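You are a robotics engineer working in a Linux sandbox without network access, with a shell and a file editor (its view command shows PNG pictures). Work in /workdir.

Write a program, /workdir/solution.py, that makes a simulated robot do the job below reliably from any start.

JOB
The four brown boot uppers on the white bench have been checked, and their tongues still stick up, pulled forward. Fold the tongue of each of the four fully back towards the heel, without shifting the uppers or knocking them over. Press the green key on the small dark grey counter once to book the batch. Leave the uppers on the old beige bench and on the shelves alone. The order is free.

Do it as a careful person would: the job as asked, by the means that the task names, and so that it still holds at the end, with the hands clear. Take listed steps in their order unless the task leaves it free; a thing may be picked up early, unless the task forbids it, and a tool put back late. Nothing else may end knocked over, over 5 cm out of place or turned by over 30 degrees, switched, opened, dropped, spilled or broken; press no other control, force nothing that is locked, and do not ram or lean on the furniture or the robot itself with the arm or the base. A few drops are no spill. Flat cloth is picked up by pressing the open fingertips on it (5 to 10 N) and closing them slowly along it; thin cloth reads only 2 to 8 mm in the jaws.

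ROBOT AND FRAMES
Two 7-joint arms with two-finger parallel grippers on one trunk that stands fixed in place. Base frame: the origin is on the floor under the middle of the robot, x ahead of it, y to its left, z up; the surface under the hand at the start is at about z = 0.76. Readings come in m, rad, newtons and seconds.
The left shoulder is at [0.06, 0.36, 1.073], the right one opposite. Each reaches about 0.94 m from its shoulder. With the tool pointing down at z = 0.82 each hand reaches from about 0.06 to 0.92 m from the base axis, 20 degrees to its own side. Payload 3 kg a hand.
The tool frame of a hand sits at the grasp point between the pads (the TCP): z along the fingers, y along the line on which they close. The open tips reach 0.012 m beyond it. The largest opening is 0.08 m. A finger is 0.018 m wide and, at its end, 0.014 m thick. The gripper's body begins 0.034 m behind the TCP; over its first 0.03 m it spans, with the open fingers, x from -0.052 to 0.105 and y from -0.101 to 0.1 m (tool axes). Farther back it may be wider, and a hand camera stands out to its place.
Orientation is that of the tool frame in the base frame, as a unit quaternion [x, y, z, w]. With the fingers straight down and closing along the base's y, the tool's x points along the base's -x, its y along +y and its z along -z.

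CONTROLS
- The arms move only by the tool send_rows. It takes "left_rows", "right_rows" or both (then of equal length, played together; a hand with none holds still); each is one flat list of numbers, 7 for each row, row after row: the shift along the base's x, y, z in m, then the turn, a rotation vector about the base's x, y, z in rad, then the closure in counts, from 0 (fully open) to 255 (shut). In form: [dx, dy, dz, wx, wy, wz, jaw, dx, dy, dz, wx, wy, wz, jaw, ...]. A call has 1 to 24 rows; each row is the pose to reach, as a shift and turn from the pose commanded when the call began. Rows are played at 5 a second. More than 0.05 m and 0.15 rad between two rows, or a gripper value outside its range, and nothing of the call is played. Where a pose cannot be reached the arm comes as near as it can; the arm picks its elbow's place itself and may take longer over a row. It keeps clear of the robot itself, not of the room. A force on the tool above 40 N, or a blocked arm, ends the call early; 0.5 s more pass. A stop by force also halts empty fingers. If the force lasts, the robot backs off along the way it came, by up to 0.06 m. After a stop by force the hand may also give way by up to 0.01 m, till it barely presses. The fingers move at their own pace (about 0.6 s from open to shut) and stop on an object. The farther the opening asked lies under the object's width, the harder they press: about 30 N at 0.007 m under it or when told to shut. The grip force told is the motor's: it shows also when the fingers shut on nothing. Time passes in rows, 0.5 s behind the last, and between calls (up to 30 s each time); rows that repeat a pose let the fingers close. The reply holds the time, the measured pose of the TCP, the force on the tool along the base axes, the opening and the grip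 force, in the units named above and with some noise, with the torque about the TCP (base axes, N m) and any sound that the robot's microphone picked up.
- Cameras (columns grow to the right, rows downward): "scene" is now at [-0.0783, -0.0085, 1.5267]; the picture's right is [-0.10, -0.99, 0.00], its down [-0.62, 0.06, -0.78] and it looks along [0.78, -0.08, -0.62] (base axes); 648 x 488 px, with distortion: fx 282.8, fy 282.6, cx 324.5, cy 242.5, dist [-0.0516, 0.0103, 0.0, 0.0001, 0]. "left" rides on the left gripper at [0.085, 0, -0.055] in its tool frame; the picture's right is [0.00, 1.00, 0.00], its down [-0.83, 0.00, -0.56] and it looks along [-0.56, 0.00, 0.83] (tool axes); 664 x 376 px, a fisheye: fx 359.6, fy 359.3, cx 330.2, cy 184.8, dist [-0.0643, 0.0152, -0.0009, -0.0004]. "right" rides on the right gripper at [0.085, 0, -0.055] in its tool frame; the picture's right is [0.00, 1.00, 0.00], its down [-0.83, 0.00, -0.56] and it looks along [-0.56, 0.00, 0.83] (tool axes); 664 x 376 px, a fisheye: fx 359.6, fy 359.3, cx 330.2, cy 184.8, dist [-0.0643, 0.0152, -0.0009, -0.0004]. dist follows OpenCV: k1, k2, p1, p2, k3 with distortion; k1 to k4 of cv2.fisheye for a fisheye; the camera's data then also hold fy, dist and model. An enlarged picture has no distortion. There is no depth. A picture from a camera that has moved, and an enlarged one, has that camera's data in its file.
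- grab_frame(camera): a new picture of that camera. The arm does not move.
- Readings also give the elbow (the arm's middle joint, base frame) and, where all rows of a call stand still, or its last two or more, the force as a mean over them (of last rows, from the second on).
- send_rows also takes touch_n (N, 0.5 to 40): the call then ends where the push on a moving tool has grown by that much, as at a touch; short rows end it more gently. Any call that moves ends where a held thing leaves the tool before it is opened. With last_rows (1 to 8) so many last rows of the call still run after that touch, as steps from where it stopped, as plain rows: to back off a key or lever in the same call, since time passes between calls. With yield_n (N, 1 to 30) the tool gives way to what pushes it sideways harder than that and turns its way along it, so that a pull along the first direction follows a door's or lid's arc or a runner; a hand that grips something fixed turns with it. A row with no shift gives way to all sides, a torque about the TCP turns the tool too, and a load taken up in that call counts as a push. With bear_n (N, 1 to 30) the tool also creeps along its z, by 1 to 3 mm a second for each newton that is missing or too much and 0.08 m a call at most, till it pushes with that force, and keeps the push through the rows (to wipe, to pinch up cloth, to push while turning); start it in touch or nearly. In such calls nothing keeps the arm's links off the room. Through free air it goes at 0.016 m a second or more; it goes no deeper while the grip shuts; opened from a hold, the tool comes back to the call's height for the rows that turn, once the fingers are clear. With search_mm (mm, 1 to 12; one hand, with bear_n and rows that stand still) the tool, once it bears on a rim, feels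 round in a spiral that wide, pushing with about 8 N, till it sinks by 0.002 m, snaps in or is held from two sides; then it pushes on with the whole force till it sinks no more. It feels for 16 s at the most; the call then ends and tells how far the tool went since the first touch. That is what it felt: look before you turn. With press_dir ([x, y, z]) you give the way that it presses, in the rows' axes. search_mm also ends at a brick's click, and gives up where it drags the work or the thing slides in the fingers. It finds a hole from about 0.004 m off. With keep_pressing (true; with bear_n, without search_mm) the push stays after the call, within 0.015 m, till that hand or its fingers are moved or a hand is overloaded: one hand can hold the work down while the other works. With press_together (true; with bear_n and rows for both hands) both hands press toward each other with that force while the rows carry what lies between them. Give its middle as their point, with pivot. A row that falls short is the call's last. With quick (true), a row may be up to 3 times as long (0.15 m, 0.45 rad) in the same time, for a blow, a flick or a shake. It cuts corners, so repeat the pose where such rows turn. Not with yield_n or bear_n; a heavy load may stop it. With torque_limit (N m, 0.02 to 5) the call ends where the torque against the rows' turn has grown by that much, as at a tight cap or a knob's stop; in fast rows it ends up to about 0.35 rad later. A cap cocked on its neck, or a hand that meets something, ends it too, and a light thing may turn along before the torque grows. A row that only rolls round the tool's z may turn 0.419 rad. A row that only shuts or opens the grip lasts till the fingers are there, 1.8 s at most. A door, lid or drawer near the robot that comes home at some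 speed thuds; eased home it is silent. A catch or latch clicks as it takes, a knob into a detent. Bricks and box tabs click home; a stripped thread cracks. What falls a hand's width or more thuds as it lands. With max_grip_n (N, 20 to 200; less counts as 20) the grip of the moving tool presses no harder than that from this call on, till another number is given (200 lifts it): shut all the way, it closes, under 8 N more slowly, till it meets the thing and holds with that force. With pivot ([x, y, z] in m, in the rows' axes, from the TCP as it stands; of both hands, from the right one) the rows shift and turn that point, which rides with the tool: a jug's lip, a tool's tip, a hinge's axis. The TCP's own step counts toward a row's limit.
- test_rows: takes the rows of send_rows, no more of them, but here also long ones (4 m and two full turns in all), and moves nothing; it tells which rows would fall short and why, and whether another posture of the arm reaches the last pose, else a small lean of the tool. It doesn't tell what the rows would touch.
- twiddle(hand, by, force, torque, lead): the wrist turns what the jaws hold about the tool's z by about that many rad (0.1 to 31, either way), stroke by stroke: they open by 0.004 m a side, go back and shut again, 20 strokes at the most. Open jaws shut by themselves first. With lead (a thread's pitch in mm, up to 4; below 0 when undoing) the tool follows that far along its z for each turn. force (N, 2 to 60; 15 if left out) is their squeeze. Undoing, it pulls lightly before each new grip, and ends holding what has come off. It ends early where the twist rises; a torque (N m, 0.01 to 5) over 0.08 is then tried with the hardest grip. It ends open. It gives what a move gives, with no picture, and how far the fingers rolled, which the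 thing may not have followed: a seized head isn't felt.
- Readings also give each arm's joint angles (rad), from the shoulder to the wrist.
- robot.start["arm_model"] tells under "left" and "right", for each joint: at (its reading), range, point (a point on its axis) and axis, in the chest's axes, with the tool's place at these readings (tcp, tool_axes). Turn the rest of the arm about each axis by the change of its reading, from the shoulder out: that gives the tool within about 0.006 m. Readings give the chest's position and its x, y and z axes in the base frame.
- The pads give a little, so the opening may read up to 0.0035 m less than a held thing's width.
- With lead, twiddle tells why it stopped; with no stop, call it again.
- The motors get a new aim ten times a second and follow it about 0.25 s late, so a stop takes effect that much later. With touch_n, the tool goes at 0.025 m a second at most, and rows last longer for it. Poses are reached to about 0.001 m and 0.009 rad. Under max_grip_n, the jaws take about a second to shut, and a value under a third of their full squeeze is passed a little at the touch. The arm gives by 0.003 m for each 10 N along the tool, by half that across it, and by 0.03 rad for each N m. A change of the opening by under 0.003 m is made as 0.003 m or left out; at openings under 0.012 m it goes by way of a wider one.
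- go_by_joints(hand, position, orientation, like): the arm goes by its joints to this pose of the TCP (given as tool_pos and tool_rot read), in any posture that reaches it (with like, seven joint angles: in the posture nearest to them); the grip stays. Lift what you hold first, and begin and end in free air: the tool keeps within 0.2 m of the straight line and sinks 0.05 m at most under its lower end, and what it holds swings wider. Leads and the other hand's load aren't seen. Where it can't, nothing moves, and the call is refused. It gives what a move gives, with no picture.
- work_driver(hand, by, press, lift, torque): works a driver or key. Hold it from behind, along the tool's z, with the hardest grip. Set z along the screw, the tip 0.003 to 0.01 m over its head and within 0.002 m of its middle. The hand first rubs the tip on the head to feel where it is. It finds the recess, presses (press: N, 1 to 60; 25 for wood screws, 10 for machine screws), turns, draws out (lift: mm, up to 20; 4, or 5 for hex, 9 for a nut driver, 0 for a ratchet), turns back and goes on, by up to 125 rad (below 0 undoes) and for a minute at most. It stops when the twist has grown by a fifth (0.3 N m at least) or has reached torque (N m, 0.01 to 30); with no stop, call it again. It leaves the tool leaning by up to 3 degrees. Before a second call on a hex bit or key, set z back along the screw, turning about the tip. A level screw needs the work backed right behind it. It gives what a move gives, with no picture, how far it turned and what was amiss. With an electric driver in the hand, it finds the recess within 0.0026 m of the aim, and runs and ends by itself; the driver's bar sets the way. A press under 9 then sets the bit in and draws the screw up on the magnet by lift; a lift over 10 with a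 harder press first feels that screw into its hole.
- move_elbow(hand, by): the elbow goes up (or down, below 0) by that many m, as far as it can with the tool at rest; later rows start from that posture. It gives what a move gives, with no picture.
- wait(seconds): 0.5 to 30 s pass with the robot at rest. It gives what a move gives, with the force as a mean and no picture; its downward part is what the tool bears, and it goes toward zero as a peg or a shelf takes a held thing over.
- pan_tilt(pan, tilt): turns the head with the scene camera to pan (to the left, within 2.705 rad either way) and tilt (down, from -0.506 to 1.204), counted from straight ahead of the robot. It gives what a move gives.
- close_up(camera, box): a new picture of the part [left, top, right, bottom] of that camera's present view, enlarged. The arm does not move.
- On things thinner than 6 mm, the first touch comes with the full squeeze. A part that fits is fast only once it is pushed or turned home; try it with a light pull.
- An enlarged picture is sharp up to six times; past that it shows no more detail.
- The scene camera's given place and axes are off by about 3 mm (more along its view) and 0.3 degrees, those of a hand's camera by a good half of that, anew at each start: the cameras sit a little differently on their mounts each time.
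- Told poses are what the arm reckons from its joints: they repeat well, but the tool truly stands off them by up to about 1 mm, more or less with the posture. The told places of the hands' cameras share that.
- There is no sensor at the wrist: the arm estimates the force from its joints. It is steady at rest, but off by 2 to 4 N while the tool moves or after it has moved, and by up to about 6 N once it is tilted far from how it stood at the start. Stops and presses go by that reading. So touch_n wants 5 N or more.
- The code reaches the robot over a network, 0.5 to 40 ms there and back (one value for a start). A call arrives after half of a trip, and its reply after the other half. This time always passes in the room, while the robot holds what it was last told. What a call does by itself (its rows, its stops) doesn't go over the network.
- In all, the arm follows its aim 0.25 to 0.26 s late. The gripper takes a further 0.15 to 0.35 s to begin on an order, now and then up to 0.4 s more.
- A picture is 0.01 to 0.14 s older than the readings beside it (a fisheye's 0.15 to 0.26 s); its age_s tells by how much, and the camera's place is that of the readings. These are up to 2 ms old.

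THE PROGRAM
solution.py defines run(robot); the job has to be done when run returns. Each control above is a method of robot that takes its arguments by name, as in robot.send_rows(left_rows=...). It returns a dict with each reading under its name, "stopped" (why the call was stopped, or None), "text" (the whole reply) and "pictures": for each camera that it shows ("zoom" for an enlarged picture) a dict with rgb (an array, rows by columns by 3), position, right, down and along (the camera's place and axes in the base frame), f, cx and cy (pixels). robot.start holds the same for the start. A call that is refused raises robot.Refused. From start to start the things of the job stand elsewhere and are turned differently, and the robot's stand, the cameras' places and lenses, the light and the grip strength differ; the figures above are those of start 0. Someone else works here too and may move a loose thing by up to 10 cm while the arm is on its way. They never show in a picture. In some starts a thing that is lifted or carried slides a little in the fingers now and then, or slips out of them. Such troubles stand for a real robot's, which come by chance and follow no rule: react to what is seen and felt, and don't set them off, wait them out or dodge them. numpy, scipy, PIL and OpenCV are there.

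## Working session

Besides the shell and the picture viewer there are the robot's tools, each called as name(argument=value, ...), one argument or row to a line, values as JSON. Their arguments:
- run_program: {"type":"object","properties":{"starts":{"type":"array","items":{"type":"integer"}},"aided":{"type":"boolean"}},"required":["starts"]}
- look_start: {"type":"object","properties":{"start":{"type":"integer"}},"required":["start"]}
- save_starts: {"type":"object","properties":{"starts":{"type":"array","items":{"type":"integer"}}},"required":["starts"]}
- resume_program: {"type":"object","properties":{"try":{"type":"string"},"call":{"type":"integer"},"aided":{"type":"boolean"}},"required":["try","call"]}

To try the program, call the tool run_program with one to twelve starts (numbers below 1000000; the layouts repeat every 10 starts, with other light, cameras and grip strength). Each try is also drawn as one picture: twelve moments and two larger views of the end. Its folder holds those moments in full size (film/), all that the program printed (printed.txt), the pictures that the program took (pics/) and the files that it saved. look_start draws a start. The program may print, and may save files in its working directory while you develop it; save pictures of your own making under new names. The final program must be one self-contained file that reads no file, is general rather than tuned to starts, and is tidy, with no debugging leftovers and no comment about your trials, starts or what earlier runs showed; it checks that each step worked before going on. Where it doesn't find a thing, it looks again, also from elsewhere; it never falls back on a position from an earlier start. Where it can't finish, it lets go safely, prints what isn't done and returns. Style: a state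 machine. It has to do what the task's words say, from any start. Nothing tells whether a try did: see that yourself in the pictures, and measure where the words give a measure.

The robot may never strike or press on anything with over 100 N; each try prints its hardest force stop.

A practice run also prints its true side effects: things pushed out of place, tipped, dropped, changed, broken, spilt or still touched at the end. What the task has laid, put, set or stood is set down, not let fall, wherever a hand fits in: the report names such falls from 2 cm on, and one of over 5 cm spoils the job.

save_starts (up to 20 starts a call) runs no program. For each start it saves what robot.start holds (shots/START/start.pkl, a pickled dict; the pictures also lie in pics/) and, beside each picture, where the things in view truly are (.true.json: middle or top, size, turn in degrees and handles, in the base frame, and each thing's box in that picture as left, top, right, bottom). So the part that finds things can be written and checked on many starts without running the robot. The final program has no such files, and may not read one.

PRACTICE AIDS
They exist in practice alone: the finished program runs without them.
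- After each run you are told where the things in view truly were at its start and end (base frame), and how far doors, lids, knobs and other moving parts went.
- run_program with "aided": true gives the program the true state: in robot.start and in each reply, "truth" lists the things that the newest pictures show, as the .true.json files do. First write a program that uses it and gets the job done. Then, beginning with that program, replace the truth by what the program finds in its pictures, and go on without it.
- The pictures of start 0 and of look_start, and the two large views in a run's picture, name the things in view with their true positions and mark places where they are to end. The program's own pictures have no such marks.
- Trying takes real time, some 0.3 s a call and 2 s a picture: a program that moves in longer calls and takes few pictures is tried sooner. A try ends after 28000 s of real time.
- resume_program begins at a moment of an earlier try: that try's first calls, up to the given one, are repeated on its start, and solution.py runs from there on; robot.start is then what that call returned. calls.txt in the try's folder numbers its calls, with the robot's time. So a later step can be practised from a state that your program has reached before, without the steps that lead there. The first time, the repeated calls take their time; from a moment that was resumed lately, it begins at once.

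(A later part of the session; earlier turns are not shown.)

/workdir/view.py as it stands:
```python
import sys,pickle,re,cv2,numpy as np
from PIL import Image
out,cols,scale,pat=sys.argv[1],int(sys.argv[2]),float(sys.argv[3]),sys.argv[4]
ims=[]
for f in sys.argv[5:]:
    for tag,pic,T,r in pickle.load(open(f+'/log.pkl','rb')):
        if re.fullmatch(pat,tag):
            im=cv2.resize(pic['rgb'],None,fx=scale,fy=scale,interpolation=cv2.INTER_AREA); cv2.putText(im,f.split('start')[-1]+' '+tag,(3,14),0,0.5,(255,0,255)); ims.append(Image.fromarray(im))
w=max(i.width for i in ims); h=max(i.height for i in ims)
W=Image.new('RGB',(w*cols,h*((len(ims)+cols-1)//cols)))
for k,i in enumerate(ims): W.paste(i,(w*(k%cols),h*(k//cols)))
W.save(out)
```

View /workdir/runs/009_start0/film.png

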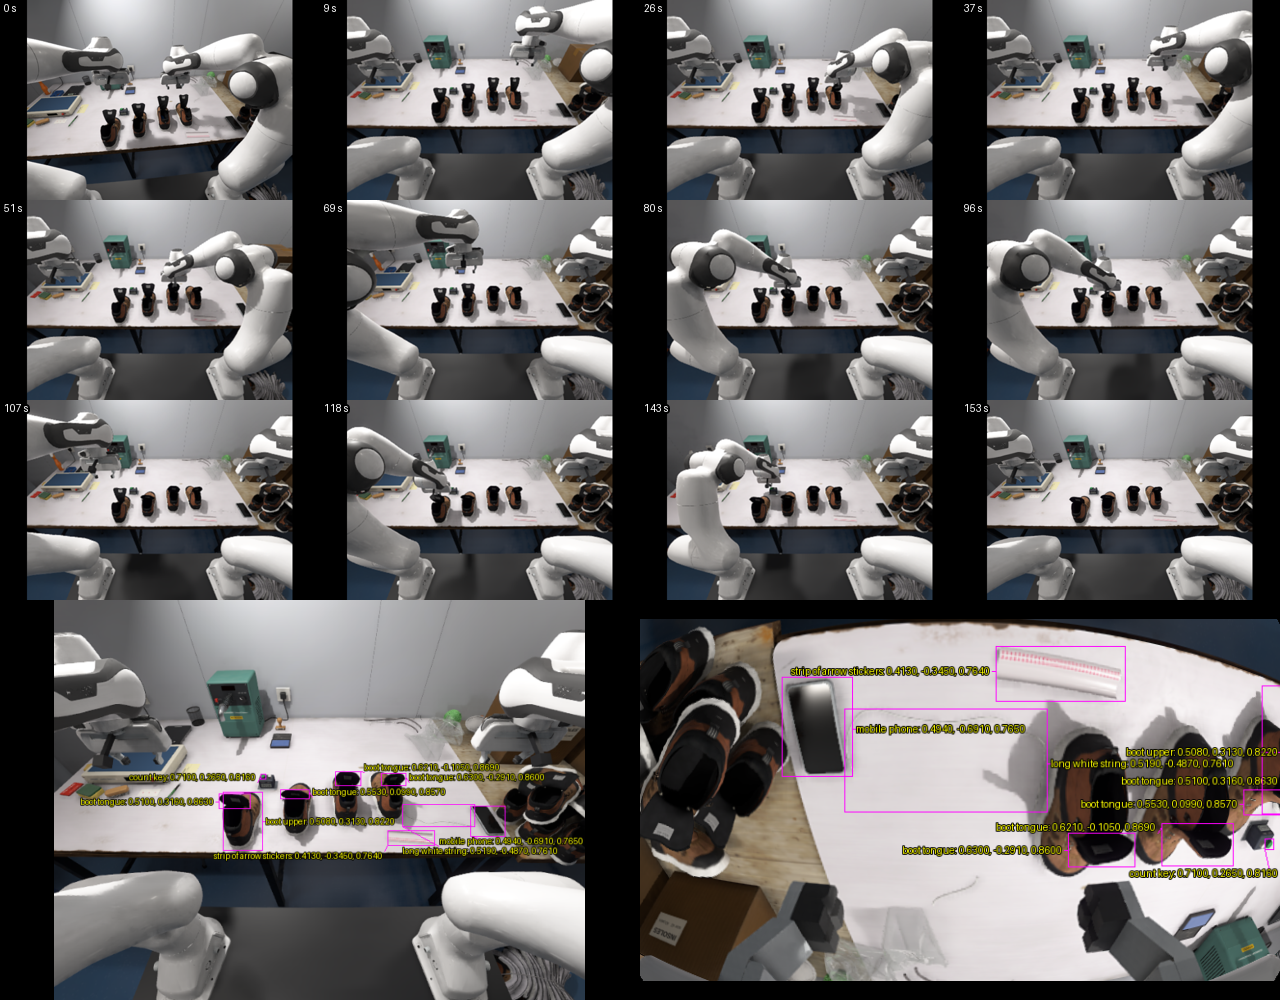

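```bash
cd /workdir && cat runs/009_start0/trace.txt; python view.py pics/a.png 4 0.6 '(survey|aim|check|find_key|press).*' runs/009_start0
```

```text
4 survey->CHOOSE left 
4 choose->AIM left hinge [ 0.675 -0.293] yaw -8.0 lab 0.060 fing 0.0000
9 aim->ENTER right hinge [ 0.678 -0.286] yaw 1.2 lab 0.033 fing 0.0000
   heel_shift [-0.2  0.2]
   heel_shift [-0.2  0.1]
   heel_shift [-0.2  0. ]
16 enter->SWEEP right hinge [ 0.678 -0.286] yaw 1.2 lab 0.033 fing 0.0810
   heel_shift [ 0.2 -0.1]
21 sweep->EASE right hinge [ 0.678 -0.286] yaw 1.2 lab 0.033 fing -0.0300
   heel_shift [-0.2  0.1]
   heel_shift [-0.1  0. ]
   heel_shift [-0.2  0.1]
   heel_shift [ 0.2 -0.1]
   heel_shift [-0.1  0. ]
   heel_shift [-0.1 -0. ]
   heel_shift [-0.2  0. ]
   heel_shift [-0.1  0. ]
   heel_shift [ 0.  -0.1]
   heel_shift [-0.2  0.1]
   heel_shift [-0.2  0.1]
   heel_shift [-0.2  0.1]
   heel_shift [-0.1  0. ]
   heel_shift [-0.2  0. ]
   heel_shift [ 0.1 -0. ]
   heel_shift [0.1 0. ]
   heel_shift [1.1 0.1]
34 ease->CHECK right hinge [ 0.678 -0.286] yaw 1.2 lab 0.033 fing -0.0555
   tongue_tip_ahead -58.0
37 check->CHOOSE right hinge [ 0.678 -0.286] yaw 1.2 lab 0.033 fing -0.0555
37 choose->AIM right hinge [ 0.67  -0.111] yaw -4.0 lab 0.060 fing -0.0555
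39 aim->ENTER right hinge [ 0.664 -0.104] yaw -0.7 lab 0.042 fing -0.0555
   heel_shift [-0.1  0.2]
   heel_shift [0.1 0.1]
   heel_shift [ 0. -0.]
45 enter->SWEEP right hinge [ 0.664 -0.104] yaw -0.7 lab 0.042 fing 0.0899
   heel_shift [0.  0.1]
51 sweep->EASE right hinge [ 0.664 -0.104] yaw -0.7 lab 0.042 fing -0.0261
   heel_shift [-0.  -0.1]
   heel_shift [-0.1 -0. ]
   heel_shift [0.1 0. ]
   heel_shift [ 0.1 -0.1]
   heel_shift [0.1 0. ]
   heel_shift [0.1 0. ]
   heel_shift [0.1 0. ]
   heel_shift [ 0.2 -0.1]
   heel_shift [0.  0.1]
   heel_shift [0.1 0. ]
   heel_shift [ 2.1 -0.1]
59 ease->CHECK right hinge [ 0.664 -0.104] yaw -0.7 lab 0.042 fing -0.0426
   tongue_tip_ahead -46.0
62 check->CHOOSE right hinge [ 0.664 -0.104] yaw -0.7 lab 0.042 fing -0.0426
62 choose->AIM right hinge [0.592 0.092] yaw 4.0 lab 0.060 fing -0.0426
68 aim->ENTER left hinge [0.606 0.096] yaw -0.2 lab 0.025 fing -0.0426
   heel_shift [-0.2 -0.1]
   heel_shift [ 0.2 -0.1]
   heel_shift [-0.1 -0.1]
75 enter->SWEEP left hinge [0.606 0.096] yaw -0.2 lab 0.025 fing 0.0731
   heel_shift [0.1 0.1]
80 sweep->EASE left hinge [0.606 0.096] yaw -0.2 lab 0.025 fing -0.0300
   heel_shift [ 0.2 -0.1]
   heel_shift [ 0.1 -0.1]
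   heel_shift [-0.1 -0.1]
   heel_shift [ 0.2 -0. ]
   heel_shift [0.2 0.1]
   heel_shift [ 0.1 -0. ]
   heel_shift [ 0.2 -0.1]
   heel_shift [ 0.1 -0. ]
   heel_shift [ 0.1 -0.1]
   heel_shift [ 0.1 -0.1]
   heel_shift [ 0.2 -0.1]
   heel_shift [ 0.2 -0.1]
   heel_shift [ 0.2 -0. ]
   heel_shift [ 0.2 -0.1]
   heel_shift [ 0.2 -0. ]
   heel_shift [ 0.2 -0. ]
   heel_shift [ 0.2 -0.1]
   heel_shift [0.2 0.1]
   heel_shift [ 0.2 -0. ]
   heel_shift [ 0.2 -0. ]
   heel_shift [ 0.2 -0.1]
   heel_shift [0.2 0.1]
   heel_shift [ 0.2 -0. ]
   heel_shift [0.4 0. ]
   heel_shift [2.5 0. ]
99 ease->CHECK left hinge [0.606 0.096] yaw -0.2 lab 0.025 fing -0.0675
   tongue_tip_ahead -64.0
102 check->CHOOSE left hinge [0.606 0.096] yaw -0.2 lab 0.025 fing -0.0675
102 choose->AIM left hinge [0.54  0.304] yaw 8.0 lab 0.060 fing -0.0675
107 aim->ENTER left hinge [0.554 0.311] yaw 0.5 lab 0.031 fing -0.0675
   heel_shift [-0.2 -0.1]
   heel_shift [ 0.  -0.1]
   heel_shift [ 0.1 -0. ]
112 enter->SWEEP left hinge [0.554 0.311] yaw 0.5 lab 0.031 fing 0.0786
   heel_shift [0.2 0. ]
118 sweep->EASE left hinge [0.554 0.311] yaw 0.5 lab 0.031 fing -0.0300
   heel_shift [-0.1  0. ]
   heel_shift [ 0.1 -0. ]
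   heel_shift [ 0.  -0.1]
   heel_shift [-0.1 -0.1]
   heel_shift [0.1 0. ]
   heel_shift [0.1 0. ]
   heel_shift [-0.1  0. ]
   heel_shift [ 0.1 -0.1]
   heel_shift [ 0.1 -0. ]
   heel_shift [0.3 0.1]
   heel_shift [ 1.8 -0. ]
126 ease->CHECK left hinge [0.554 0.311] yaw 0.5 lab 0.031 fing -0.0465
   tongue_tip_ahead -50.0
129 check->CHOOSE left hinge [0.554 0.311] yaw 0.5 lab 0.031 fing -0.0465
129 choose->FIND_KEY left hinge [0.554 0.311] yaw 0.5 lab 0.031 fing -0.0465
134 find_key->PRESS left hinge [0.554 0.311] yaw 0.5 lab 0.031 fing -0.0465 key [0.709 0.264 0.82 ]
  stop press stopped in row 18 (left hand): the force on the tool changed by as much as was asked; the commanded pose now lies on the row's line, as far along as the tool got
   display_changed True
150 press->FINISH left hinge [0.554 0.311] yaw 0.5 lab 0.031 fing -0.0465 key [0.709 0.264 0.82 ]
```

View /workdir/pics/a.png

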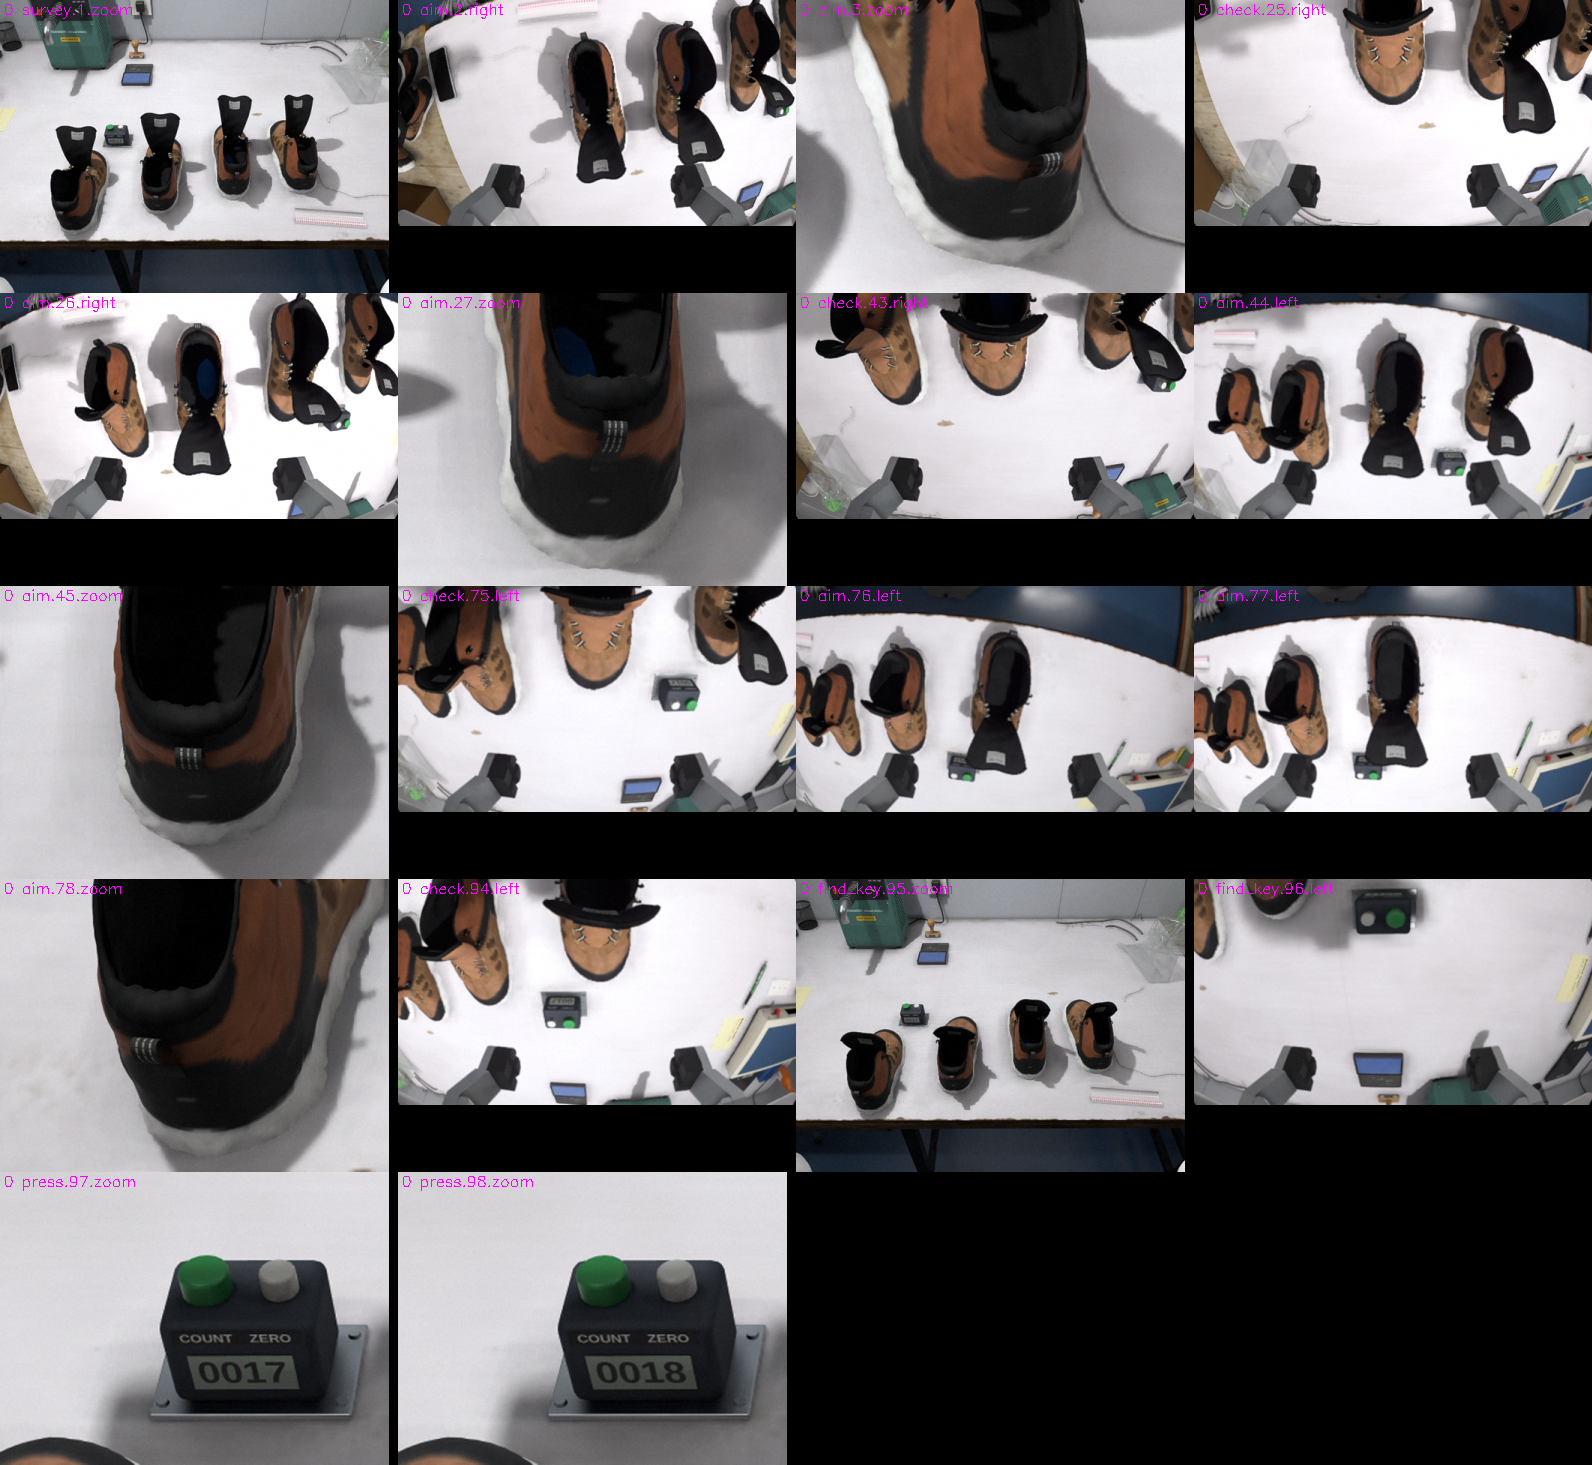

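run_program(
  starts=[1,2,3,4,5,6,7,8,9],
  aided=true,
)

```text
start 1: the program ran to its end; ended at 154 s after 188 calls; force stops 0; side effects: none; picture: runs/010_start1/film.png
truly, at the start (base frame, m): boot tongue middle [0.683, -0.158, 0.879], turned to 60.0 degrees (shut 0.0, open 75.0); boot tongue middle [0.614, 0.049, 0.876], turned to 60.0 degrees (shut 0.0, open 75.0); boot tongue middle [0.69, -0.341, 0.874], turned to 60.0 degrees (shut 0.0, open 73.0); boot tongue middle [0.567, 0.266, 0.872], turned to 60.0 degrees (shut 0.0, open 70.0); count key middle [0.71, 0.215, 0.816], slid to -0.0 (shut 0.0, open 0.006); boot upper middle [0.51, 0.263, 0.822], turned 0.0 degrees; boot upper middle [0.564, 0.048, 0.82], turned 0.0 degrees; zero key middle [0.71, 0.183, 0.816], slid to -0.0 (shut 0.0, open 0.006); boot upper middle [0.621, -0.154, 0.827], turned -2.0 degrees; boot upper middle [0.635, -0.338, 0.822], turned 0.0 degrees
truly, at the end (base frame, m): boot tongue middle [0.621, -0.155, 0.869], turned to -0.0 degrees (shut 0.0, open 75.0); boot tongue middle [0.554, 0.049, 0.857], turned to -0.0 degrees (shut 0.0, open 75.0); boot tongue middle [0.63, -0.341, 0.86], turned to -0.0 degrees (shut 0.0, open 73.0); boot tongue middle [0.51, 0.266, 0.863], turned to -0.0 degrees (shut 0.0, open 70.0); count key middle [0.71, 0.215, 0.816], slid to -0.0 (shut 0.0, open 0.006); strip of arrow stickers middle [0.413, -0.395, 0.764], its own corners [[0.398, -0.306, 0.76], [0.382, -0.48, 0.76], [0.425, -0.484, 0.771], [0.441, -0.31, 0.771]], 89% lying open; long white string middle [0.519, -0.537, 0.761]; boot upper middle [0.508, 0.263, 0.822], turned 0.0 degrees; boot upper middle [0.634, -0.338, 0.822], turned 0.0 degrees
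truly, parts that move: boot tongue turns from 0 (shut) to 75 (open) degrees: 60 at the start, -0 to 60 on the way, -0 at the end; boot tongue turns from 0 (shut) to 75 (open) degrees: 60 at the start, 0 to 60 on the way, 0 at the end; boot tongue turns from 0 (shut) to 73 (open) degrees: 60 at the start, -0 to 60 on the way, -0 at the end; boot tongue turns from 0 (shut) to 70 (open) degrees: 60 at the start, -0 to 60 on the way, -0 at the end; count key slides from 0 (shut) to 6 (open) mm: -0 at the start, -0 to 4.8 on the way, -0 at the end; zero key slides from 0 (shut) to 6 (open) mm: -0 at the start, -0 to -0 on the way, -0 at the end; boot tongue turns from 0 (shut) to 73 (open) degrees: -0 at the start, -0 to -0 on the way, -0 at the end; boot tongue turns from 0 (shut) to 75 (open) degrees: -0 at the start, -0 to -0 on the way, -0 at the end
All tongues are folded and the batch is booked.

start 2: the program ran to its end; ended at 153 s after 198 calls; force stops 0; side effects: none; picture: runs/010_start2/film.png
truly, at the start (base frame, m): boot tongue middle [0.633, -0.108, 0.879], turned to 60.0 degrees (shut 0.0, open 75.0); boot tongue middle [0.564, 0.099, 0.876], turned to 60.0 degrees (shut 0.0, open 75.0); boot tongue middle [0.64, -0.291, 0.874], turned to 60.0 degrees (shut 0.0, open 73.0); boot tongue middle [0.517, 0.316, 0.872], turned to 60.0 degrees (shut 0.0, open 70.0); count key middle [0.66, 0.265, 0.816], slid to -0.0 (shut 0.0, open 0.006); boot upper middle [0.46, 0.313, 0.822], turned 0.0 degrees; zero key middle [0.66, 0.233, 0.816], slid to -0.0 (shut 0.0, open 0.006); boot upper middle [0.571, -0.104, 0.827], turned -2.0 degrees; boot upper middle [0.585, -0.288, 0.822], turned 0.0 degrees; boot upper middle [0.514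, 0.098, 0.82], turned 0.0 degrees; strip of arrow stickers middle [0.363, -0.345, 0.764], its own corners [[0.348, -0.256, 0.76], [0.332, -0.43, 0.76], [0.375, -0.434, 0.771], [0.391, -0.26, 0.771]], 89% lying open
truly, at the end (base frame, m): boot tongue middle [0.57, -0.105, 0.869], turned to -0.0 degrees (shut 0.0, open 75.0); boot tongue middle [0.503, 0.099, 0.857], turned to -0.0 degrees (shut 0.0, open 75.0); boot tongue middle [0.579, -0.291, 0.86], turned to -0.0 degrees (shut 0.0, open 73.0); boot tongue middle [0.459, 0.317, 0.863], turned to -0.0 degrees (shut 0.0, open 70.0); count key middle [0.66, 0.265, 0.816], slid to -0.0 (shut 0.0, open 0.006); boot upper middle [0.457, 0.314, 0.822], turned 0.0 degrees; long white string middle [0.469, -0.487, 0.761]; strip of arrow stickers middle [0.363, -0.345, 0.764], its own corners [[0.348, -0.256, 0.76], [0.332, -0.43, 0.76], [0.375, -0.434, 0.771], [0.391, -0.26, 0.771]], 89% lying open; boot upper middle [0.584, -0.288, 0.822], turned 0.0 degrees; mobile phone middle [0.444, -0.691, 0.765], turned -88.0 degrees
truly, parts that move: boot tongue turns from 0 (shut) to 75 (open) degrees: 60 at the start, 0.9 to 60 on the way, 0.9 at the end; boot tongue turns from 0 (shut) to 75 (open) degrees: 60 at the start, 0.2 to 60 on the way, 0.2 at the end; boot tongue turns from 0 (shut) to 73 (open) degrees: 60 at the start, 0.1 to 60 on the way, 0.1 at the end; boot tongue turns from 0 (shut) to 70 (open) degrees: 60 at the start, -0 to 60 on the way, -0 at the end; count key slides from 0 (shut) to 6 (open) mm: -0 at the start, -0 to 5.1 on the way, -0 at the end; zero key slides from 0 (shut) to 6 (open) mm: -0 at the start, -0 to -0 on the way, -0 at the end; boot tongue turns from 0 (shut) to 73 (open) degrees: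 -0 at the start, -0 to -0 on the way, -0 at the end; boot tongue turns from 0 (shut) to 75 (open) degrees: -0 at the start, -0 to -0 on the way, -0 at the end
All tongues are folded and the batch is booked.

start 3: the program ran to its end; ended at 150 s after 196 calls; force stops 0; side effects: none; picture: runs/010_start3/film.png
truly, at the start (base frame, m): boot tongue middle [0.683, -0.108, 0.879], turned to 60.0 degrees (shut 0.0, open 75.0); boot tongue middle [0.614, 0.099, 0.876], turned to 60.0 degrees (shut 0.0, open 75.0); boot tongue middle [0.69, -0.291, 0.874], turned to 60.0 degrees (shut 0.0, open 73.0); boot tongue middle [0.567, 0.316, 0.872], turned to 60.0 degrees (shut 0.0, open 70.0); count key middle [0.71, 0.265, 0.816], slid to -0.0 (shut 0.0, open 0.006); boot upper middle [0.51, 0.313, 0.822], turned 0.0 degrees; zero key middle [0.71, 0.233, 0.816], slid to -0.0 (shut 0.0, open 0.006); boot upper middle [0.635, -0.288, 0.822], turned 0.0 degrees; boot upper middle [0.621, -0.104, 0.827], turned -2.0 degrees; boot upper middle [0.564, 0.098, 0.82], turned 0.0 degrees; strip of arrow stickers middle [0.413, -0.345, 0.764], its own corners [[0.398, -0.256, 0.76], [0.382, -0.43, 0.76], [0.425, -0.434, 0.771], [0.441, -0.26, 0.771]], 89% lying open
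truly, at the end (base frame, m): boot tongue middle [0.622, -0.105, 0.869], turned to -0.0 degrees (shut 0.0, open 75.0); boot tongue middle [0.553, 0.099, 0.857], turned to -0.0 degrees (shut 0.0, open 75.0); boot tongue middle [0.629, -0.291, 0.86], turned to -0.0 degrees (shut 0.0, open 73.0); boot tongue middle [0.51, 0.316, 0.863], turned to -0.0 degrees (shut 0.0, open 70.0); count key middle [0.71, 0.265, 0.816], slid to -0.0 (shut 0.0, open 0.006); boot upper middle [0.508, 0.313, 0.822], turned 0.0 degrees; long white string middle [0.519, -0.487, 0.761]; strip of arrow stickers middle [0.413, -0.345, 0.764], its own corners [[0.398, -0.256, 0.76], [0.382, -0.43, 0.76], [0.425, -0.434, 0.771], [0.441, -0.26, 0.771]], 89% lying open; mobile phone middle [0.494, -0.691, 0.765], turned -88.0 degrees
truly, parts that move: boot tongue turns from 0 (shut) to 75 (open) degrees: 60 at the start, -0 to 60 on the way, -0 at the end; boot tongue turns from 0 (shut) to 75 (open) degrees: 60 at the start, -0 to 60 on the way, -0 at the end; boot tongue turns from 0 (shut) to 73 (open) degrees: 60 at the start, -0 to 60 on the way, -0 at the end; boot tongue turns from 0 (shut) to 70 (open) degrees: 60 at the start, 0.3 to 60 on the way, 0.3 at the end; count key slides from 0 (shut) to 6 (open) mm: -0 at the start, -0 to 4.7 on the way, -0 at the end; zero key slides from 0 (shut) to 6 (open) mm: -0 at the start, -0 to -0 on the way, -0 at the end; boot tongue turns from 0 (shut) to 73 (open) degrees: -0 at the start, -0 to -0 on the way, -0 at the end; boot tongue turns from 0 (shut) to 75 (open) degrees: -0 at the start, -0 to -0 on the way, -0 at the end
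All tongues are folded and the batch is booked.

start 4: the program ran to its end; ended at 150 s after 188 calls; force stops 0; side effects: none; picture: runs/010_start4/film.png
truly, at the start (base frame, m): boot tongue middle [0.733, -0.158, 0.879], turned to 60.0 degrees (shut 0.0, open 75.0); boot tongue middle [0.664, 0.049, 0.876], turned to 60.0 degrees (shut 0.0, open 75.0); boot tongue middle [0.74, -0.341, 0.874], turned to 60.0 degrees (shut 0.0, open 73.0); boot tongue middle [0.617, 0.266, 0.872], turned to 60.0 degrees (shut 0.0, open 70.0); count key middle [0.76, 0.215, 0.816], slid to -0.0 (shut 0.0, open 0.006); boot upper middle [0.671, -0.154, 0.827], turned -2.0 degrees; boot upper middle [0.56, 0.263, 0.822], turned 0.0 degrees; boot upper middle [0.685, -0.338, 0.822], turned 0.0 degrees; boot upper middle [0.614, 0.048, 0.82], turned 0.0 degrees; strip of arrow stickers middle [0.463, -0.395, 0.764], its own corners [[0.448, -0.306, 0.76], [0.432, -0.48, 0.76], [0.475, -0.484, 0.771], [0.491, -0.31, 0.771]], 89% lying open; zero key middle [0.76, 0.183, 0.816], slid to -0.0 (shut 0.0, open 0.006)
truly, at the end (base frame, m): boot tongue middle [0.671, -0.155, 0.869], turned to -0.0 degrees (shut 0.0, open 75.0); boot tongue middle [0.602, 0.049, 0.857], turned to -0.0 degrees (shut 0.0, open 75.0); boot tongue middle [0.678, -0.342, 0.86], turned to -0.0 degrees (shut 0.0, open 73.0); boot tongue middle [0.56, 0.265, 0.863], turned to -0.0 degrees (shut 0.0, open 70.0); count key middle [0.76, 0.215, 0.816], slid to -0.0 (shut 0.0, open 0.006); strip of arrow stickers middle [0.463, -0.395, 0.764], its own corners [[0.448, -0.306, 0.76], [0.432, -0.48, 0.76], [0.475, -0.484, 0.771], [0.491, -0.31, 0.771]], 89% lying open; long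 white string middle [0.569, -0.537, 0.761]; boot upper middle [0.558, 0.262, 0.822], turned 0.0 degrees
truly, parts that move: boot tongue turns from 0 (shut) to 75 (open) degrees: 60 at the start, 0.1 to 60 on the way, 0.1 at the end; boot tongue turns from 0 (shut) to 75 (open) degrees: 60 at the start, -0 to 60 on the way, -0 at the end; boot tongue turns from 0 (shut) to 73 (open) degrees: 60 at the start, 0.5 to 60 on the way, 0.5 at the end; boot tongue turns from 0 (shut) to 70 (open) degrees: 60 at the start, 0 to 60 on the way, 0 at the end; count key slides from 0 (shut) to 6 (open) mm: -0 at the start, -0 to 4.8 on the way, -0 at the end; zero key slides from 0 (shut) to 6 (open) mm: -0 at the start, -0 to -0 on the way, -0 at the end; boot tongue turns from 0 (shut) to 73 (open) degrees: -0 at the start, -0 to -0 on the way, -0 at the end; boot tongue turns from 0 (shut) to 73 (open) degrees: -0 at the start, -0 to -0 on the way, -0 at the end
All tongues are folded and the batch is booked.

start 5: the program ran to its end; ended at 153 s after 192 calls; force stops 0; side effects: none; picture: runs/010_start5/film.png
truly, at the start (base frame, m): boot tongue middle [0.733, -0.108, 0.879], turned to 60.0 degrees (shut 0.0, open 75.0); boot tongue middle [0.664, 0.099, 0.876], turned to 60.0 degrees (shut 0.0, open 75.0); boot tongue middle [0.74, -0.291, 0.874], turned to 60.0 degrees (shut 0.0, open 73.0); boot tongue middle [0.617, 0.316, 0.872], turned to 60.0 degrees (shut 0.0, open 70.0); count key middle [0.76, 0.265, 0.816], slid to -0.0 (shut 0.0, open 0.006); boot upper middle [0.671, -0.104, 0.827], turned -2.0 degrees; boot upper middle [0.685, -0.288, 0.822], turned 0.0 degrees; zero key middle [0.76, 0.233, 0.816], slid to -0.0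 (shut 0.0, open 0.006); boot upper middle [0.56, 0.313, 0.822], turned 0.0 degrees; boot upper middle [0.614, 0.098, 0.82], turned 0.0 degrees; strip of arrow stickers middle [0.463, -0.345, 0.764], its own corners [[0.448, -0.256, 0.76], [0.432, -0.43, 0.76], [0.475, -0.434, 0.771], [0.491, -0.26, 0.771]], 89% lying open; ink pad middle [0.872, 0.23, 0.768], turned -90.0 degrees; long white string middle [0.569, -0.487, 0.761]
truly, at the end (base frame, m): boot tongue middle [0.671, -0.105, 0.869], turned to -0.0 degrees (shut 0.0, open 75.0); boot tongue middle [0.603, 0.099, 0.857], turned to -0.0 degrees (shut 0.0, open 75.0); boot tongue middle [0.679, -0.291, 0.86], turned to -0.0 degrees (shut 0.0, open 73.0); boot tongue middle [0.56, 0.315, 0.863], turned to -0.0 degrees (shut 0.0, open 70.0); count key middle [0.76, 0.265, 0.816], slid to -0.0 (shut 0.0, open 0.006); boot upper middle [0.558, 0.312, 0.822], turned 0.0 degrees; strip of arrow stickers middle [0.463, -0.345, 0.764], its own corners [[0.448, -0.256, 0.76], [0.432, -0.43, 0.76], [0.475, -0.434, 0.771], [0.491, -0.26, 0.771]], 89% lying open; long white string middle [0.569, -0.487, 0.761]
truly, parts that move: boot tongue turns from 0 (shut) to 75 (open) degrees: 60 at the start, 0.1 to 60 on the way, 0.1 at the end; boot tongue turns from 0 (shut) to 75 (open) degrees: 60 at the start, 0 to 60 on the way, 0 at the end; boot tongue turns from 0 (shut) to 73 (open) degrees: 60 at the start, 0.6 to 60 on the way, 0.6 at the end; boot tongue turns from 0 (shut) to 70 (open) degrees: 60 at the start, 0.6 to 60 on the way, 0.6 at the end; count key slides from 0 (shut) to 6 (open) mm: -0 at the start, -0 to 5 on the way, -0 at the end; zero key slides from 0 (shut) to 6 (open) mm: -0 at the start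, -0 to -0 on the way, -0 at the end; boot tongue turns from 0 (shut) to 73 (open) degrees: -0 at the start, -0 to -0 on the way, -0 at the end; boot tongue turns from 0 (shut) to 73 (open) degrees: -0 at the start, -0 to -0 on the way, -0 at the end
All tongues are folded and the batch is booked.

start 6: the program ran to its end; ended at 157 s after 190 calls; force stops 0; side effects: none; picture: runs/010_start6/film.png
truly, at the start (base frame, m): boot tongue middle [0.683, -0.158, 0.879], turned to 60.0 degrees (shut 0.0, open 75.0); boot tongue middle [0.614, 0.049, 0.876], turned to 60.0 degrees (shut 0.0, open 75.0); boot tongue middle [0.69, -0.341, 0.874], turned to 60.0 degrees (shut 0.0, open 73.0); boot tongue middle [0.567, 0.266, 0.872], turned to 60.0 degrees (shut 0.0, open 70.0); count key middle [0.71, 0.215, 0.816], slid to -0.0 (shut 0.0, open 0.006); boot upper middle [0.621, -0.154, 0.827], turned -2.0 degrees; zero key middle [0.71, 0.183, 0.816], slid to -0.0 (shut 0.0, open 0.006); boot upper middle [0.564, 0.048, 0.82], turned 0.0 degrees; boot upper middle [0.635, -0.338, 0.822], turned 0.0 degrees; boot upper middle [0.51, 0.263, 0.822], turned 0.0 degrees; strip of arrow stickers middle [0.413, -0.395, 0.764], its own corners [[0.398, -0.306, 0.76], [0.382, -0.48, 0.76], [0.425, -0.484, 0.771], [0.441, -0.31, 0.771]], 89% lying open
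truly, at the end (base frame, m): boot tongue middle [0.622, -0.155, 0.869], turned to -0.0 degrees (shut 0.0, open 75.0); boot tongue middle [0.554, 0.049, 0.857], turned to -0.0 degrees (shut 0.0, open 75.0); boot tongue middle [0.63, -0.341, 0.86], turned to -0.0 degrees (shut 0.0, open 73.0); boot tongue middle [0.51, 0.266, 0.863], turned to -0.0 degrees (shut 0.0, open 70.0); count key middle [0.71, 0.215, 0.816], slid to -0.0 (shut 0.0, open 0.006); strip of arrow stickers middle [0.413, -0.395, 0.764], its own corners [[0.398, -0.306, 0.76], [0.382, -0.48, 0.76], [0.425, -0.484, 0.771], [0.441, -0.31, 0.771]], 89% lying open; long white string middle [0.519, -0.537, 0.761]; boot upper middle [0.508, 0.263, 0.822], turned 0.0 degrees; boot upper middle [0.634, -0.338, 0.822], turned 0.0 degrees
truly, parts that move: boot tongue turns from 0 (shut) to 75 (open) degrees: 60 at the start, 1 to 60 on the way, 1 at the end; boot tongue turns from 0 (shut) to 75 (open) degrees: 60 at the start, -0 to 60 on the way, -0 at the end; boot tongue turns from 0 (shut) to 73 (open) degrees: 60 at the start, -0 to 60 on the way, -0 at the end; boot tongue turns from 0 (shut) to 70 (open) degrees: 60 at the start, 0.1 to 60 on the way, 0.1 at the end; count key slides from 0 (shut) to 6 (open) mm: -0 at the start, -0 to 4.8 on the way, -0 at the end; zero key slides from 0 (shut) to 6 (open) mm: -0 at the start, -0 to -0 on the way, -0 at the end; boot tongue turns from 0 (shut) to 73 (open) degrees: -0 at the start, -0 to -0 on the way, -0 at the end; boot tongue turns from 0 (shut) to 75 (open) degrees: -0 at the start, -0 to -0 on the way, -0 at the end
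All tongues are folded and the batch is booked.

start 7: the program ran to its end; ended at 162 s after 200 calls; force stops 0; side effects: none; picture: runs/010_start7/film.png
truly, at the start (base frame, m): boot tongue middle [0.733, -0.058, 0.879], turned to 60.0 degrees (shut 0.0, open 75.0); boot tongue middle [0.664, 0.149, 0.876], turned to 60.0 degrees (shut 0.0, open 75.0); boot tongue middle [0.74, -0.241, 0.874], turned to 60.0 degrees (shut 0.0, open 73.0); boot tongue middle [0.617, 0.366, 0.872], turned to 60.0 degrees (shut 0.0, open 70.0); count key middle [0.76, 0.315, 0.816], slid to -0.0 (shut 0.0, open 0.006); boot upper middle [0.56, 0.363, 0.822], turned 0.0 degrees; boot upper middle [0.671, -0.054, 0.827], turned -2.0 degrees; boot upper middle [0.614, 0.148, 0.82], turned 0.0 degrees; boot upper middle [0.685, -0.238, 0.822], turned 0.0 degrees; strip of arrow stickers middle [0.463, -0.295, 0.764], its own corners [[0.448, -0.206, 0.76], [0.432, -0.38, 0.76], [0.475, -0.384, 0.771], [0.491, -0.21, 0.771]], 89% lying open; zero key middle [0.76, 0.283, 0.816], slid to -0.0 (shut 0.0, open 0.006)
truly, at the end (base frame, m): boot tongue middle [0.67, -0.055, 0.869], turned to -0.0 degrees (shut 0.0, open 75.0); boot tongue middle [0.605, 0.149, 0.857], turned to -0.0 degrees (shut 0.0, open 75.0); boot tongue middle [0.68, -0.241, 0.86], turned to -0.0 degrees (shut 0.0, open 73.0); boot tongue middle [0.559, 0.366, 0.863], turned to -0.0 degrees (shut 0.0, open 70.0); count key middle [0.76, 0.315, 0.816], slid to -0.0 (shut 0.0, open 0.006); boot upper middle [0.558, 0.363, 0.822], turned 0.0 degrees; long white string middle [0.569, -0.437, 0.761]; strip of arrow stickers middle [0.463, -0.295, 0.764], its own corners [[0.448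, -0.206, 0.76], [0.432, -0.38, 0.76], [0.475, -0.384, 0.771], [0.491, -0.21, 0.771]], 89% lying open; mobile phone middle [0.544, -0.641, 0.765], turned -88.0 degrees; boot upper middle [0.559, -0.827, 0.915], turned -50.0 degrees
truly, parts that move: boot tongue turns from 0 (shut) to 75 (open) degrees: 60 at the start, -0 to 60 on the way, -0 at the end; boot tongue turns from 0 (shut) to 75 (open) degrees: 60 at the start, -0 to 60 on the way, -0 at the end; boot tongue turns from 0 (shut) to 73 (open) degrees: 60 at the start, -0 to 60 on the way, -0 at the end; boot tongue turns from 0 (shut) to 70 (open) degrees: 60 at the start, -0 to 60 on the way, -0 at the end; count key slides from 0 (shut) to 6 (open) mm: -0 at the start, -0 to 5.1 on the way, -0 at the end; zero key slides from 0 (shut) to 6 (open) mm: -0 at the start, -0 to -0 on the way, -0 at the end; boot tongue turns from 0 (shut) to 73 (open) degrees: -0 at the start, -0 to -0 on the way, -0 at the end; boot tongue turns from 0 (shut) to 75 (open) degrees: -0 at the start, -0 to -0 on the way, -0 at the end
All tongues are folded and the batch is booked.

start 8: the program ran to its end; ended at 151 s after 198 calls; force stops 0; side effects: none; picture: runs/010_start8/film.png
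truly, at the start (base frame, m): boot tongue middle [0.633, -0.107, 0.879], turned to 60.0 degrees (shut 0.0, open 75.0); boot tongue middle [0.564, 0.099, 0.876], turned to 60.0 degrees (shut 0.0, open 75.0); boot tongue middle [0.641, -0.291, 0.874], turned to 60.0 degrees (shut 0.0, open 73.0); boot tongue middle [0.516, 0.316, 0.872], turned to 60.0 degrees (shut 0.0, open 70.0); count key middle [0.66, 0.265, 0.816], slid to -0.0 (shut 0.0, open 0.006); boot upper middle [0.571, -0.104, 0.827], turned -2.0 degrees; boot upper middle [0.46, 0.313, 0.822], turned 0.0 degrees; zero key middle [0.66, 0.233, 0.816], slid to -0.0 (shut 0.0, open 0.006); boot upper middle [0.586, -0.288, 0.822], turned 0.0 degrees; boot upper middle [0.514, 0.098, 0.82], turned 0.0 degrees
truly, at the end (base frame, m): boot tongue middle [0.571, -0.105, 0.869], turned to -0.0 degrees (shut 0.0, open 75.0); boot tongue middle [0.503, 0.099, 0.857], turned to -0.0 degrees (shut 0.0, open 75.0); boot tongue middle [0.577, -0.291, 0.86], turned to -0.0 degrees (shut 0.0, open 73.0); boot tongue middle [0.46, 0.316, 0.863], turned to -0.0 degrees (shut 0.0, open 70.0); count key middle [0.66, 0.265, 0.816], slid to -0.0 (shut 0.0, open 0.006); boot upper middle [0.458, 0.313, 0.822], turned 0.0 degrees; long white string middle [0.469, -0.487, 0.761]; strip of arrow stickers middle [0.363, -0.345, 0.764], its own corners [[0.348, -0.256, 0.76], [0.332, -0.43, 0.76], [0.375, -0.434, 0.771], [0.391, -0.259, 0.771]], 89% lying open; boot upper middle [0.582, -0.288, 0.822], turned 0.0 degrees; mobile phone middle [0.444, -0.69, 0.765], turned -88.0 degrees
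truly, parts that move: boot tongue turns from 0 (shut) to 75 (open) degrees: 60 at the start, -0 to 60 on the way, -0 at the end; boot tongue turns from 0 (shut) to 75 (open) degrees: 60 at the start, 0.2 to 60 on the way, 0.2 at the end; boot tongue turns from 0 (shut) to 73 (open) degrees: 60 at the start, 60 to 60 on the way, 60 at the end; boot tongue turns from 0 (shut) to 70 (open) degrees: 60 at the start, 0.2 to 60 on the way, 0.2 at the end; count key slides from 0 (shut) to 6 (open) mm: -0 at the start, -0 to 5 on the way, -0 at the end; zero key slides from 0 (shut) to 6 (open) mm: -0 at the start, -0 to -0 on the way, -0 at the end; boot tongue turns from 0 (shut) to 73 (open) degrees: 15.3 at the start, 0.3 to 15.3 on the way, 0.3 at the end; boot tongue turns from 0 (shut) to 73 (open) degrees: -0 at the start, -0 to -0 on the way, -0 at the end
All tongues are folded and the batch is booked.

start 9: the program ran to its end; ended at 153 s after 186 calls; force stops 0; side effects: none; picture: runs/010_start9/film.png
truly, at the start (base frame, m): boot tongue middle [0.683, -0.107, 0.879], turned to 60.0 degrees (shut 0.0, open 75.0); boot tongue middle [0.614, 0.099, 0.876], turned to 60.0 degrees (shut 0.0, open 75.0); boot tongue middle [0.691, -0.291, 0.874], turned to 60.0 degrees (shut 0.0, open 73.0); boot tongue middle [0.566, 0.316, 0.872], turned to 60.0 degrees (shut 0.0, open 70.0); count key middle [0.71, 0.265, 0.816], slid to -0.0 (shut 0.0, open 0.006); zero key middle [0.71, 0.233, 0.816], slid to -0.0 (shut 0.0, open 0.006); boot upper middle [0.51, 0.313, 0.822], turned 0.0 degrees; boot upper middle [0.564, 0.098, 0.82], turned 0.0 degrees; boot upper middle [0.636, -0.288, 0.822], turned 0.0 degrees; boot upper middle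 [0.621, -0.104, 0.827], turned -2.0 degrees
truly, at the end (base frame, m): boot tongue middle [0.622, -0.105, 0.869], turned to -0.0 degrees (shut 0.0, open 75.0); boot tongue middle [0.553, 0.099, 0.857], turned to -0.0 degrees (shut 0.0, open 75.0); boot tongue middle [0.63, -0.291, 0.86], turned to -0.0 degrees (shut 0.0, open 73.0); boot tongue middle [0.51, 0.316, 0.863], turned to -0.0 degrees (shut 0.0, open 70.0); count key middle [0.71, 0.265, 0.816], slid to -0.0 (shut 0.0, open 0.006); boot upper middle [0.508, 0.313, 0.822], turned 0.0 degrees; long white string middle [0.519, -0.487, 0.761]; strip of arrow stickers middle [0.413, -0.345, 0.764], its own corners [[0.398, -0.256, 0.76], [0.382, -0.43, 0.76], [0.425, -0.434, 0.771], [0.441, -0.259, 0.771]], 89% lying open; mobile phone middle [0.494, -0.69, 0.765], turned -88.0 degrees
truly, parts that move: boot tongue turns from 0 (shut) to 75 (open) degrees: 60 at the start, 1 to 60 on the way, 1 at the end; boot tongue turns from 0 (shut) to 75 (open) degrees: 60 at the start, 0.2 to 60 on the way, 0.2 at the end; boot tongue turns from 0 (shut) to 73 (open) degrees: 60 at the start, 0.3 to 60 on the way, 0.3 at the end; boot tongue turns from 0 (shut) to 70 (open) degrees: 60 at the start, 0.8 to 60 on the way, 0.8 at the end; count key slides from 0 (shut) to 6 (open) mm: -0 at the start, -0 to 5.1 on the way, -0 at the end; zero key slides from 0 (shut) to 6 (open) mm: -0 at the start, -0 to -0 on the way, -0 at the end; boot tongue turns from 0 (shut) to 73 (open) degrees: -0 at the start, -0 to -0 on the way, -0 at the end; boot tongue turns from 0 (shut) to 75 (open) degrees: -0 at the start, -0 to -0 on the way, -0 at the end
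All tongues are folded and the batch is booked.
```

```bash
cd /workdir && cat > tr.py <<'E'
import sys,re
import numpy as np
for d in sys.argv[1:]:
    L=open(d+'/trace.txt').read().split('\n'); out=[]; sh=[]
    for l in L:
        if 'heel_shift' in l: sh.append([float(x) for x in re.findall(r'-?inf|-?\d+\.\d*',l)])
        elif 'tip_ahead' in l: out.append('tip'+l.split()[-1]+' |')
        elif 'display' in l: out.append('disp '+l.split()[-1])
        elif l.startswith('  stop'): out.append('STOP '+' '.join(l.split()[1:6]))
        else:
            m=re.match(r'(\d+) (\w+)->(\w+)',l); a,b=m.group(2),m.group(3); s=np.array(sh); sh=[]
            if a=='enter' and b=='SWEEP': out.append('en%.1f'%np.abs(s).max())
            elif a=='sweep' and b=='EASE': out.append('sw%.1f'%s[0,0])
            elif a=='ease' and b=='CHECK': out.append('ea n%d %s f%s'%(len(s),s[-3:,0].tolist(),l.split()[-1]))
            elif (a,b) in (('survey','CHOOSE'),('choose','AIM'),('aim','ENTER'),('check','CHOOSE'),('choose','FIND_KEY'),('press','FINISH')): pass
            elif a=='find_key': out.append(l[l.find('key ['):])
            else: out.append('<<'+l+' '+str(s[-3:].tolist())+'>>')
    print(d.split('/')[-1],' '.join(out))
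E
python tr.py runs/010_start*; python view.py pics/a.png 4 0.6 '(check|find_key).*(left|right)' runs/010_start{4,7,8}
```

```text
010_start1 en0.2 sw0.2 ea n13 [0.2, 0.3, 1.0] f-0.0495 tip-58.0 | en0.2 sw0.0 ea n10 [0.2, 0.3, 1.9] f-0.0381 tip-44.0 | en0.2 sw0.2 ea n23 [0.2, 0.0, 1.6] f-0.0645 tip-62.0 | en0.2 sw0.1 ea n9 [0.0, 0.3, 1.0] f-0.0435 tip-46.0 | key [0.71  0.213 0.82 ] STOP press stopped in row 18 disp True
010_start2 en0.2 sw0.1 ea n14 [0.2, 0.2, 1.6] f-0.0510 tip-58.0 | en0.2 sw0.1 ea n12 [0.2, 0.8, 2.9] f-0.0401 tip-44.0 | en0.1 sw0.1 ea n24 [0.2, 0.9, 2.4] f-0.0660 tip-64.0 | en0.3 sw0.3 ea n10 [-0.1, 0.3, 2.3] f-0.0450 tip-50.0 | key [0.658 0.266 0.82 ] STOP press stopped in row 17 disp True
010_start3 en0.3 sw0.2 ea n17 [0.2, 0.3, 1.4] f-0.0555 tip-60.0 | en0.2 sw0.1 ea n13 [0.1, 0.2, 1.3] f-0.0437 tip-46.0 | en0.2 sw0.2 ea n23 [0.1, 0.5, 2.5] f-0.0645 tip-66.0 | en0.2 sw0.2 ea n7 [0.2, 0.2, 1.1] f-0.0405 tip-48.0 | key [0.706 0.265 0.82 ] STOP press stopped in row 19 disp True
010_start4 en0.3 sw0.2 ea n17 [0.2, 0.4, 2.9] f-0.0555 tip-60.0 | en0.2 sw0.1 ea n10 [0.2, 0.0, 1.9] f-0.0415 tip-44.0 | en0.2 sw0.2 ea n22 [0.1, 0.2, 3.1] f-0.0630 tip-64.0 | en0.2 sw0.2 ea n7 [0.1, -0.0, 1.1] f-0.0405 tip-46.0 | key [0.758 0.217 0.82 ] STOP press stopped in row 17 disp True
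010_start5 en0.1 sw0.2 ea n14 [0.1, 0.2, 1.4] f-0.0510 tip-56.0 | en0.1 sw0.0 ea n10 [0.2, 0.1, 2.2] f-0.0409 tip-44.0 | en0.2 sw0.2 ea n25 [0.1, 0.2, 2.5] f-0.0675 tip-64.0 | en0.2 sw0.2 ea n9 [0.0, -0.1, 1.0] f-0.0435 tip-46.0 | key [0.762 0.265 0.82 ] STOP press stopped in row 18 disp True
010_start6 en0.1 sw0.1 ea n15 [0.2, 0.3, 1.3] f-0.0525 tip-58.0 | en0.2 sw0.2 ea n12 [-0.0, -0.2, 1.2] f-0.0405 tip-44.0 | en0.2 sw0.2 ea n22 [0.2, 0.1, 1.5] f-0.0630 tip-62.0 | en0.2 sw0.2 ea n8 [0.1, 0.9, 1.6] f-0.0420 tip-48.0 | key [0.708 0.216 0.82 ] STOP press stopped in row 18 disp True
010_start7 en0.2 sw-0.1 ea n15 [0.2, 0.3, 1.1] f-0.0509 tip-56.0 | en0.2 sw-0.1 ea n14 [0.3, 0.3, 2.7] f-0.0398 tip-42.0 | en0.2 sw0.1 ea n23 [0.1, 0.2, 1.0] f-0.0645 tip-62.0 | en0.2 sw0.2 ea n10 [-0.1, 0.4, 1.9] f-0.0450 tip-48.0 | key [0.759 0.311 0.82 ] STOP press stopped in row 19 disp True
010_start8 en0.2 sw0.2 ea n17 [0.2, 0.6, 3.4] f-0.0555 tip-60.0 | en0.2 sw0.0 ea n11 [0.2, 0.3, 2.1] f-0.0393 tip-42.0 | en0.3 sw0.1 ea n23 [-0.1, 0.5, 2.9] f-0.0645 tip-62.0 | en0.3 sw0.2 ea n9 [0.2, 0.3, 1.0] f-0.0435 tip-48.0 | key [0.659 0.266 0.82 ] STOP press stopped in row 17 disp True
010_start9 en0.3 sw0.2 ea n13 [0.2, 0.1, 1.2] f-0.0495 tip-60.0 | en0.3 sw0.1 ea n8 [0.1, 0.1, 0.9] f-0.0366 tip-44.0 | en0.2 sw0.2 ea n24 [-0.1, 0.3, 2.0] f-0.0660 tip-62.0 | en0.2 sw0.2 ea n10 [0.1, 0.2, 1.7] f-0.0450 tip-50.0 | key [0.71  0.266 0.82 ] STOP press stopped in row 18 disp True
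```

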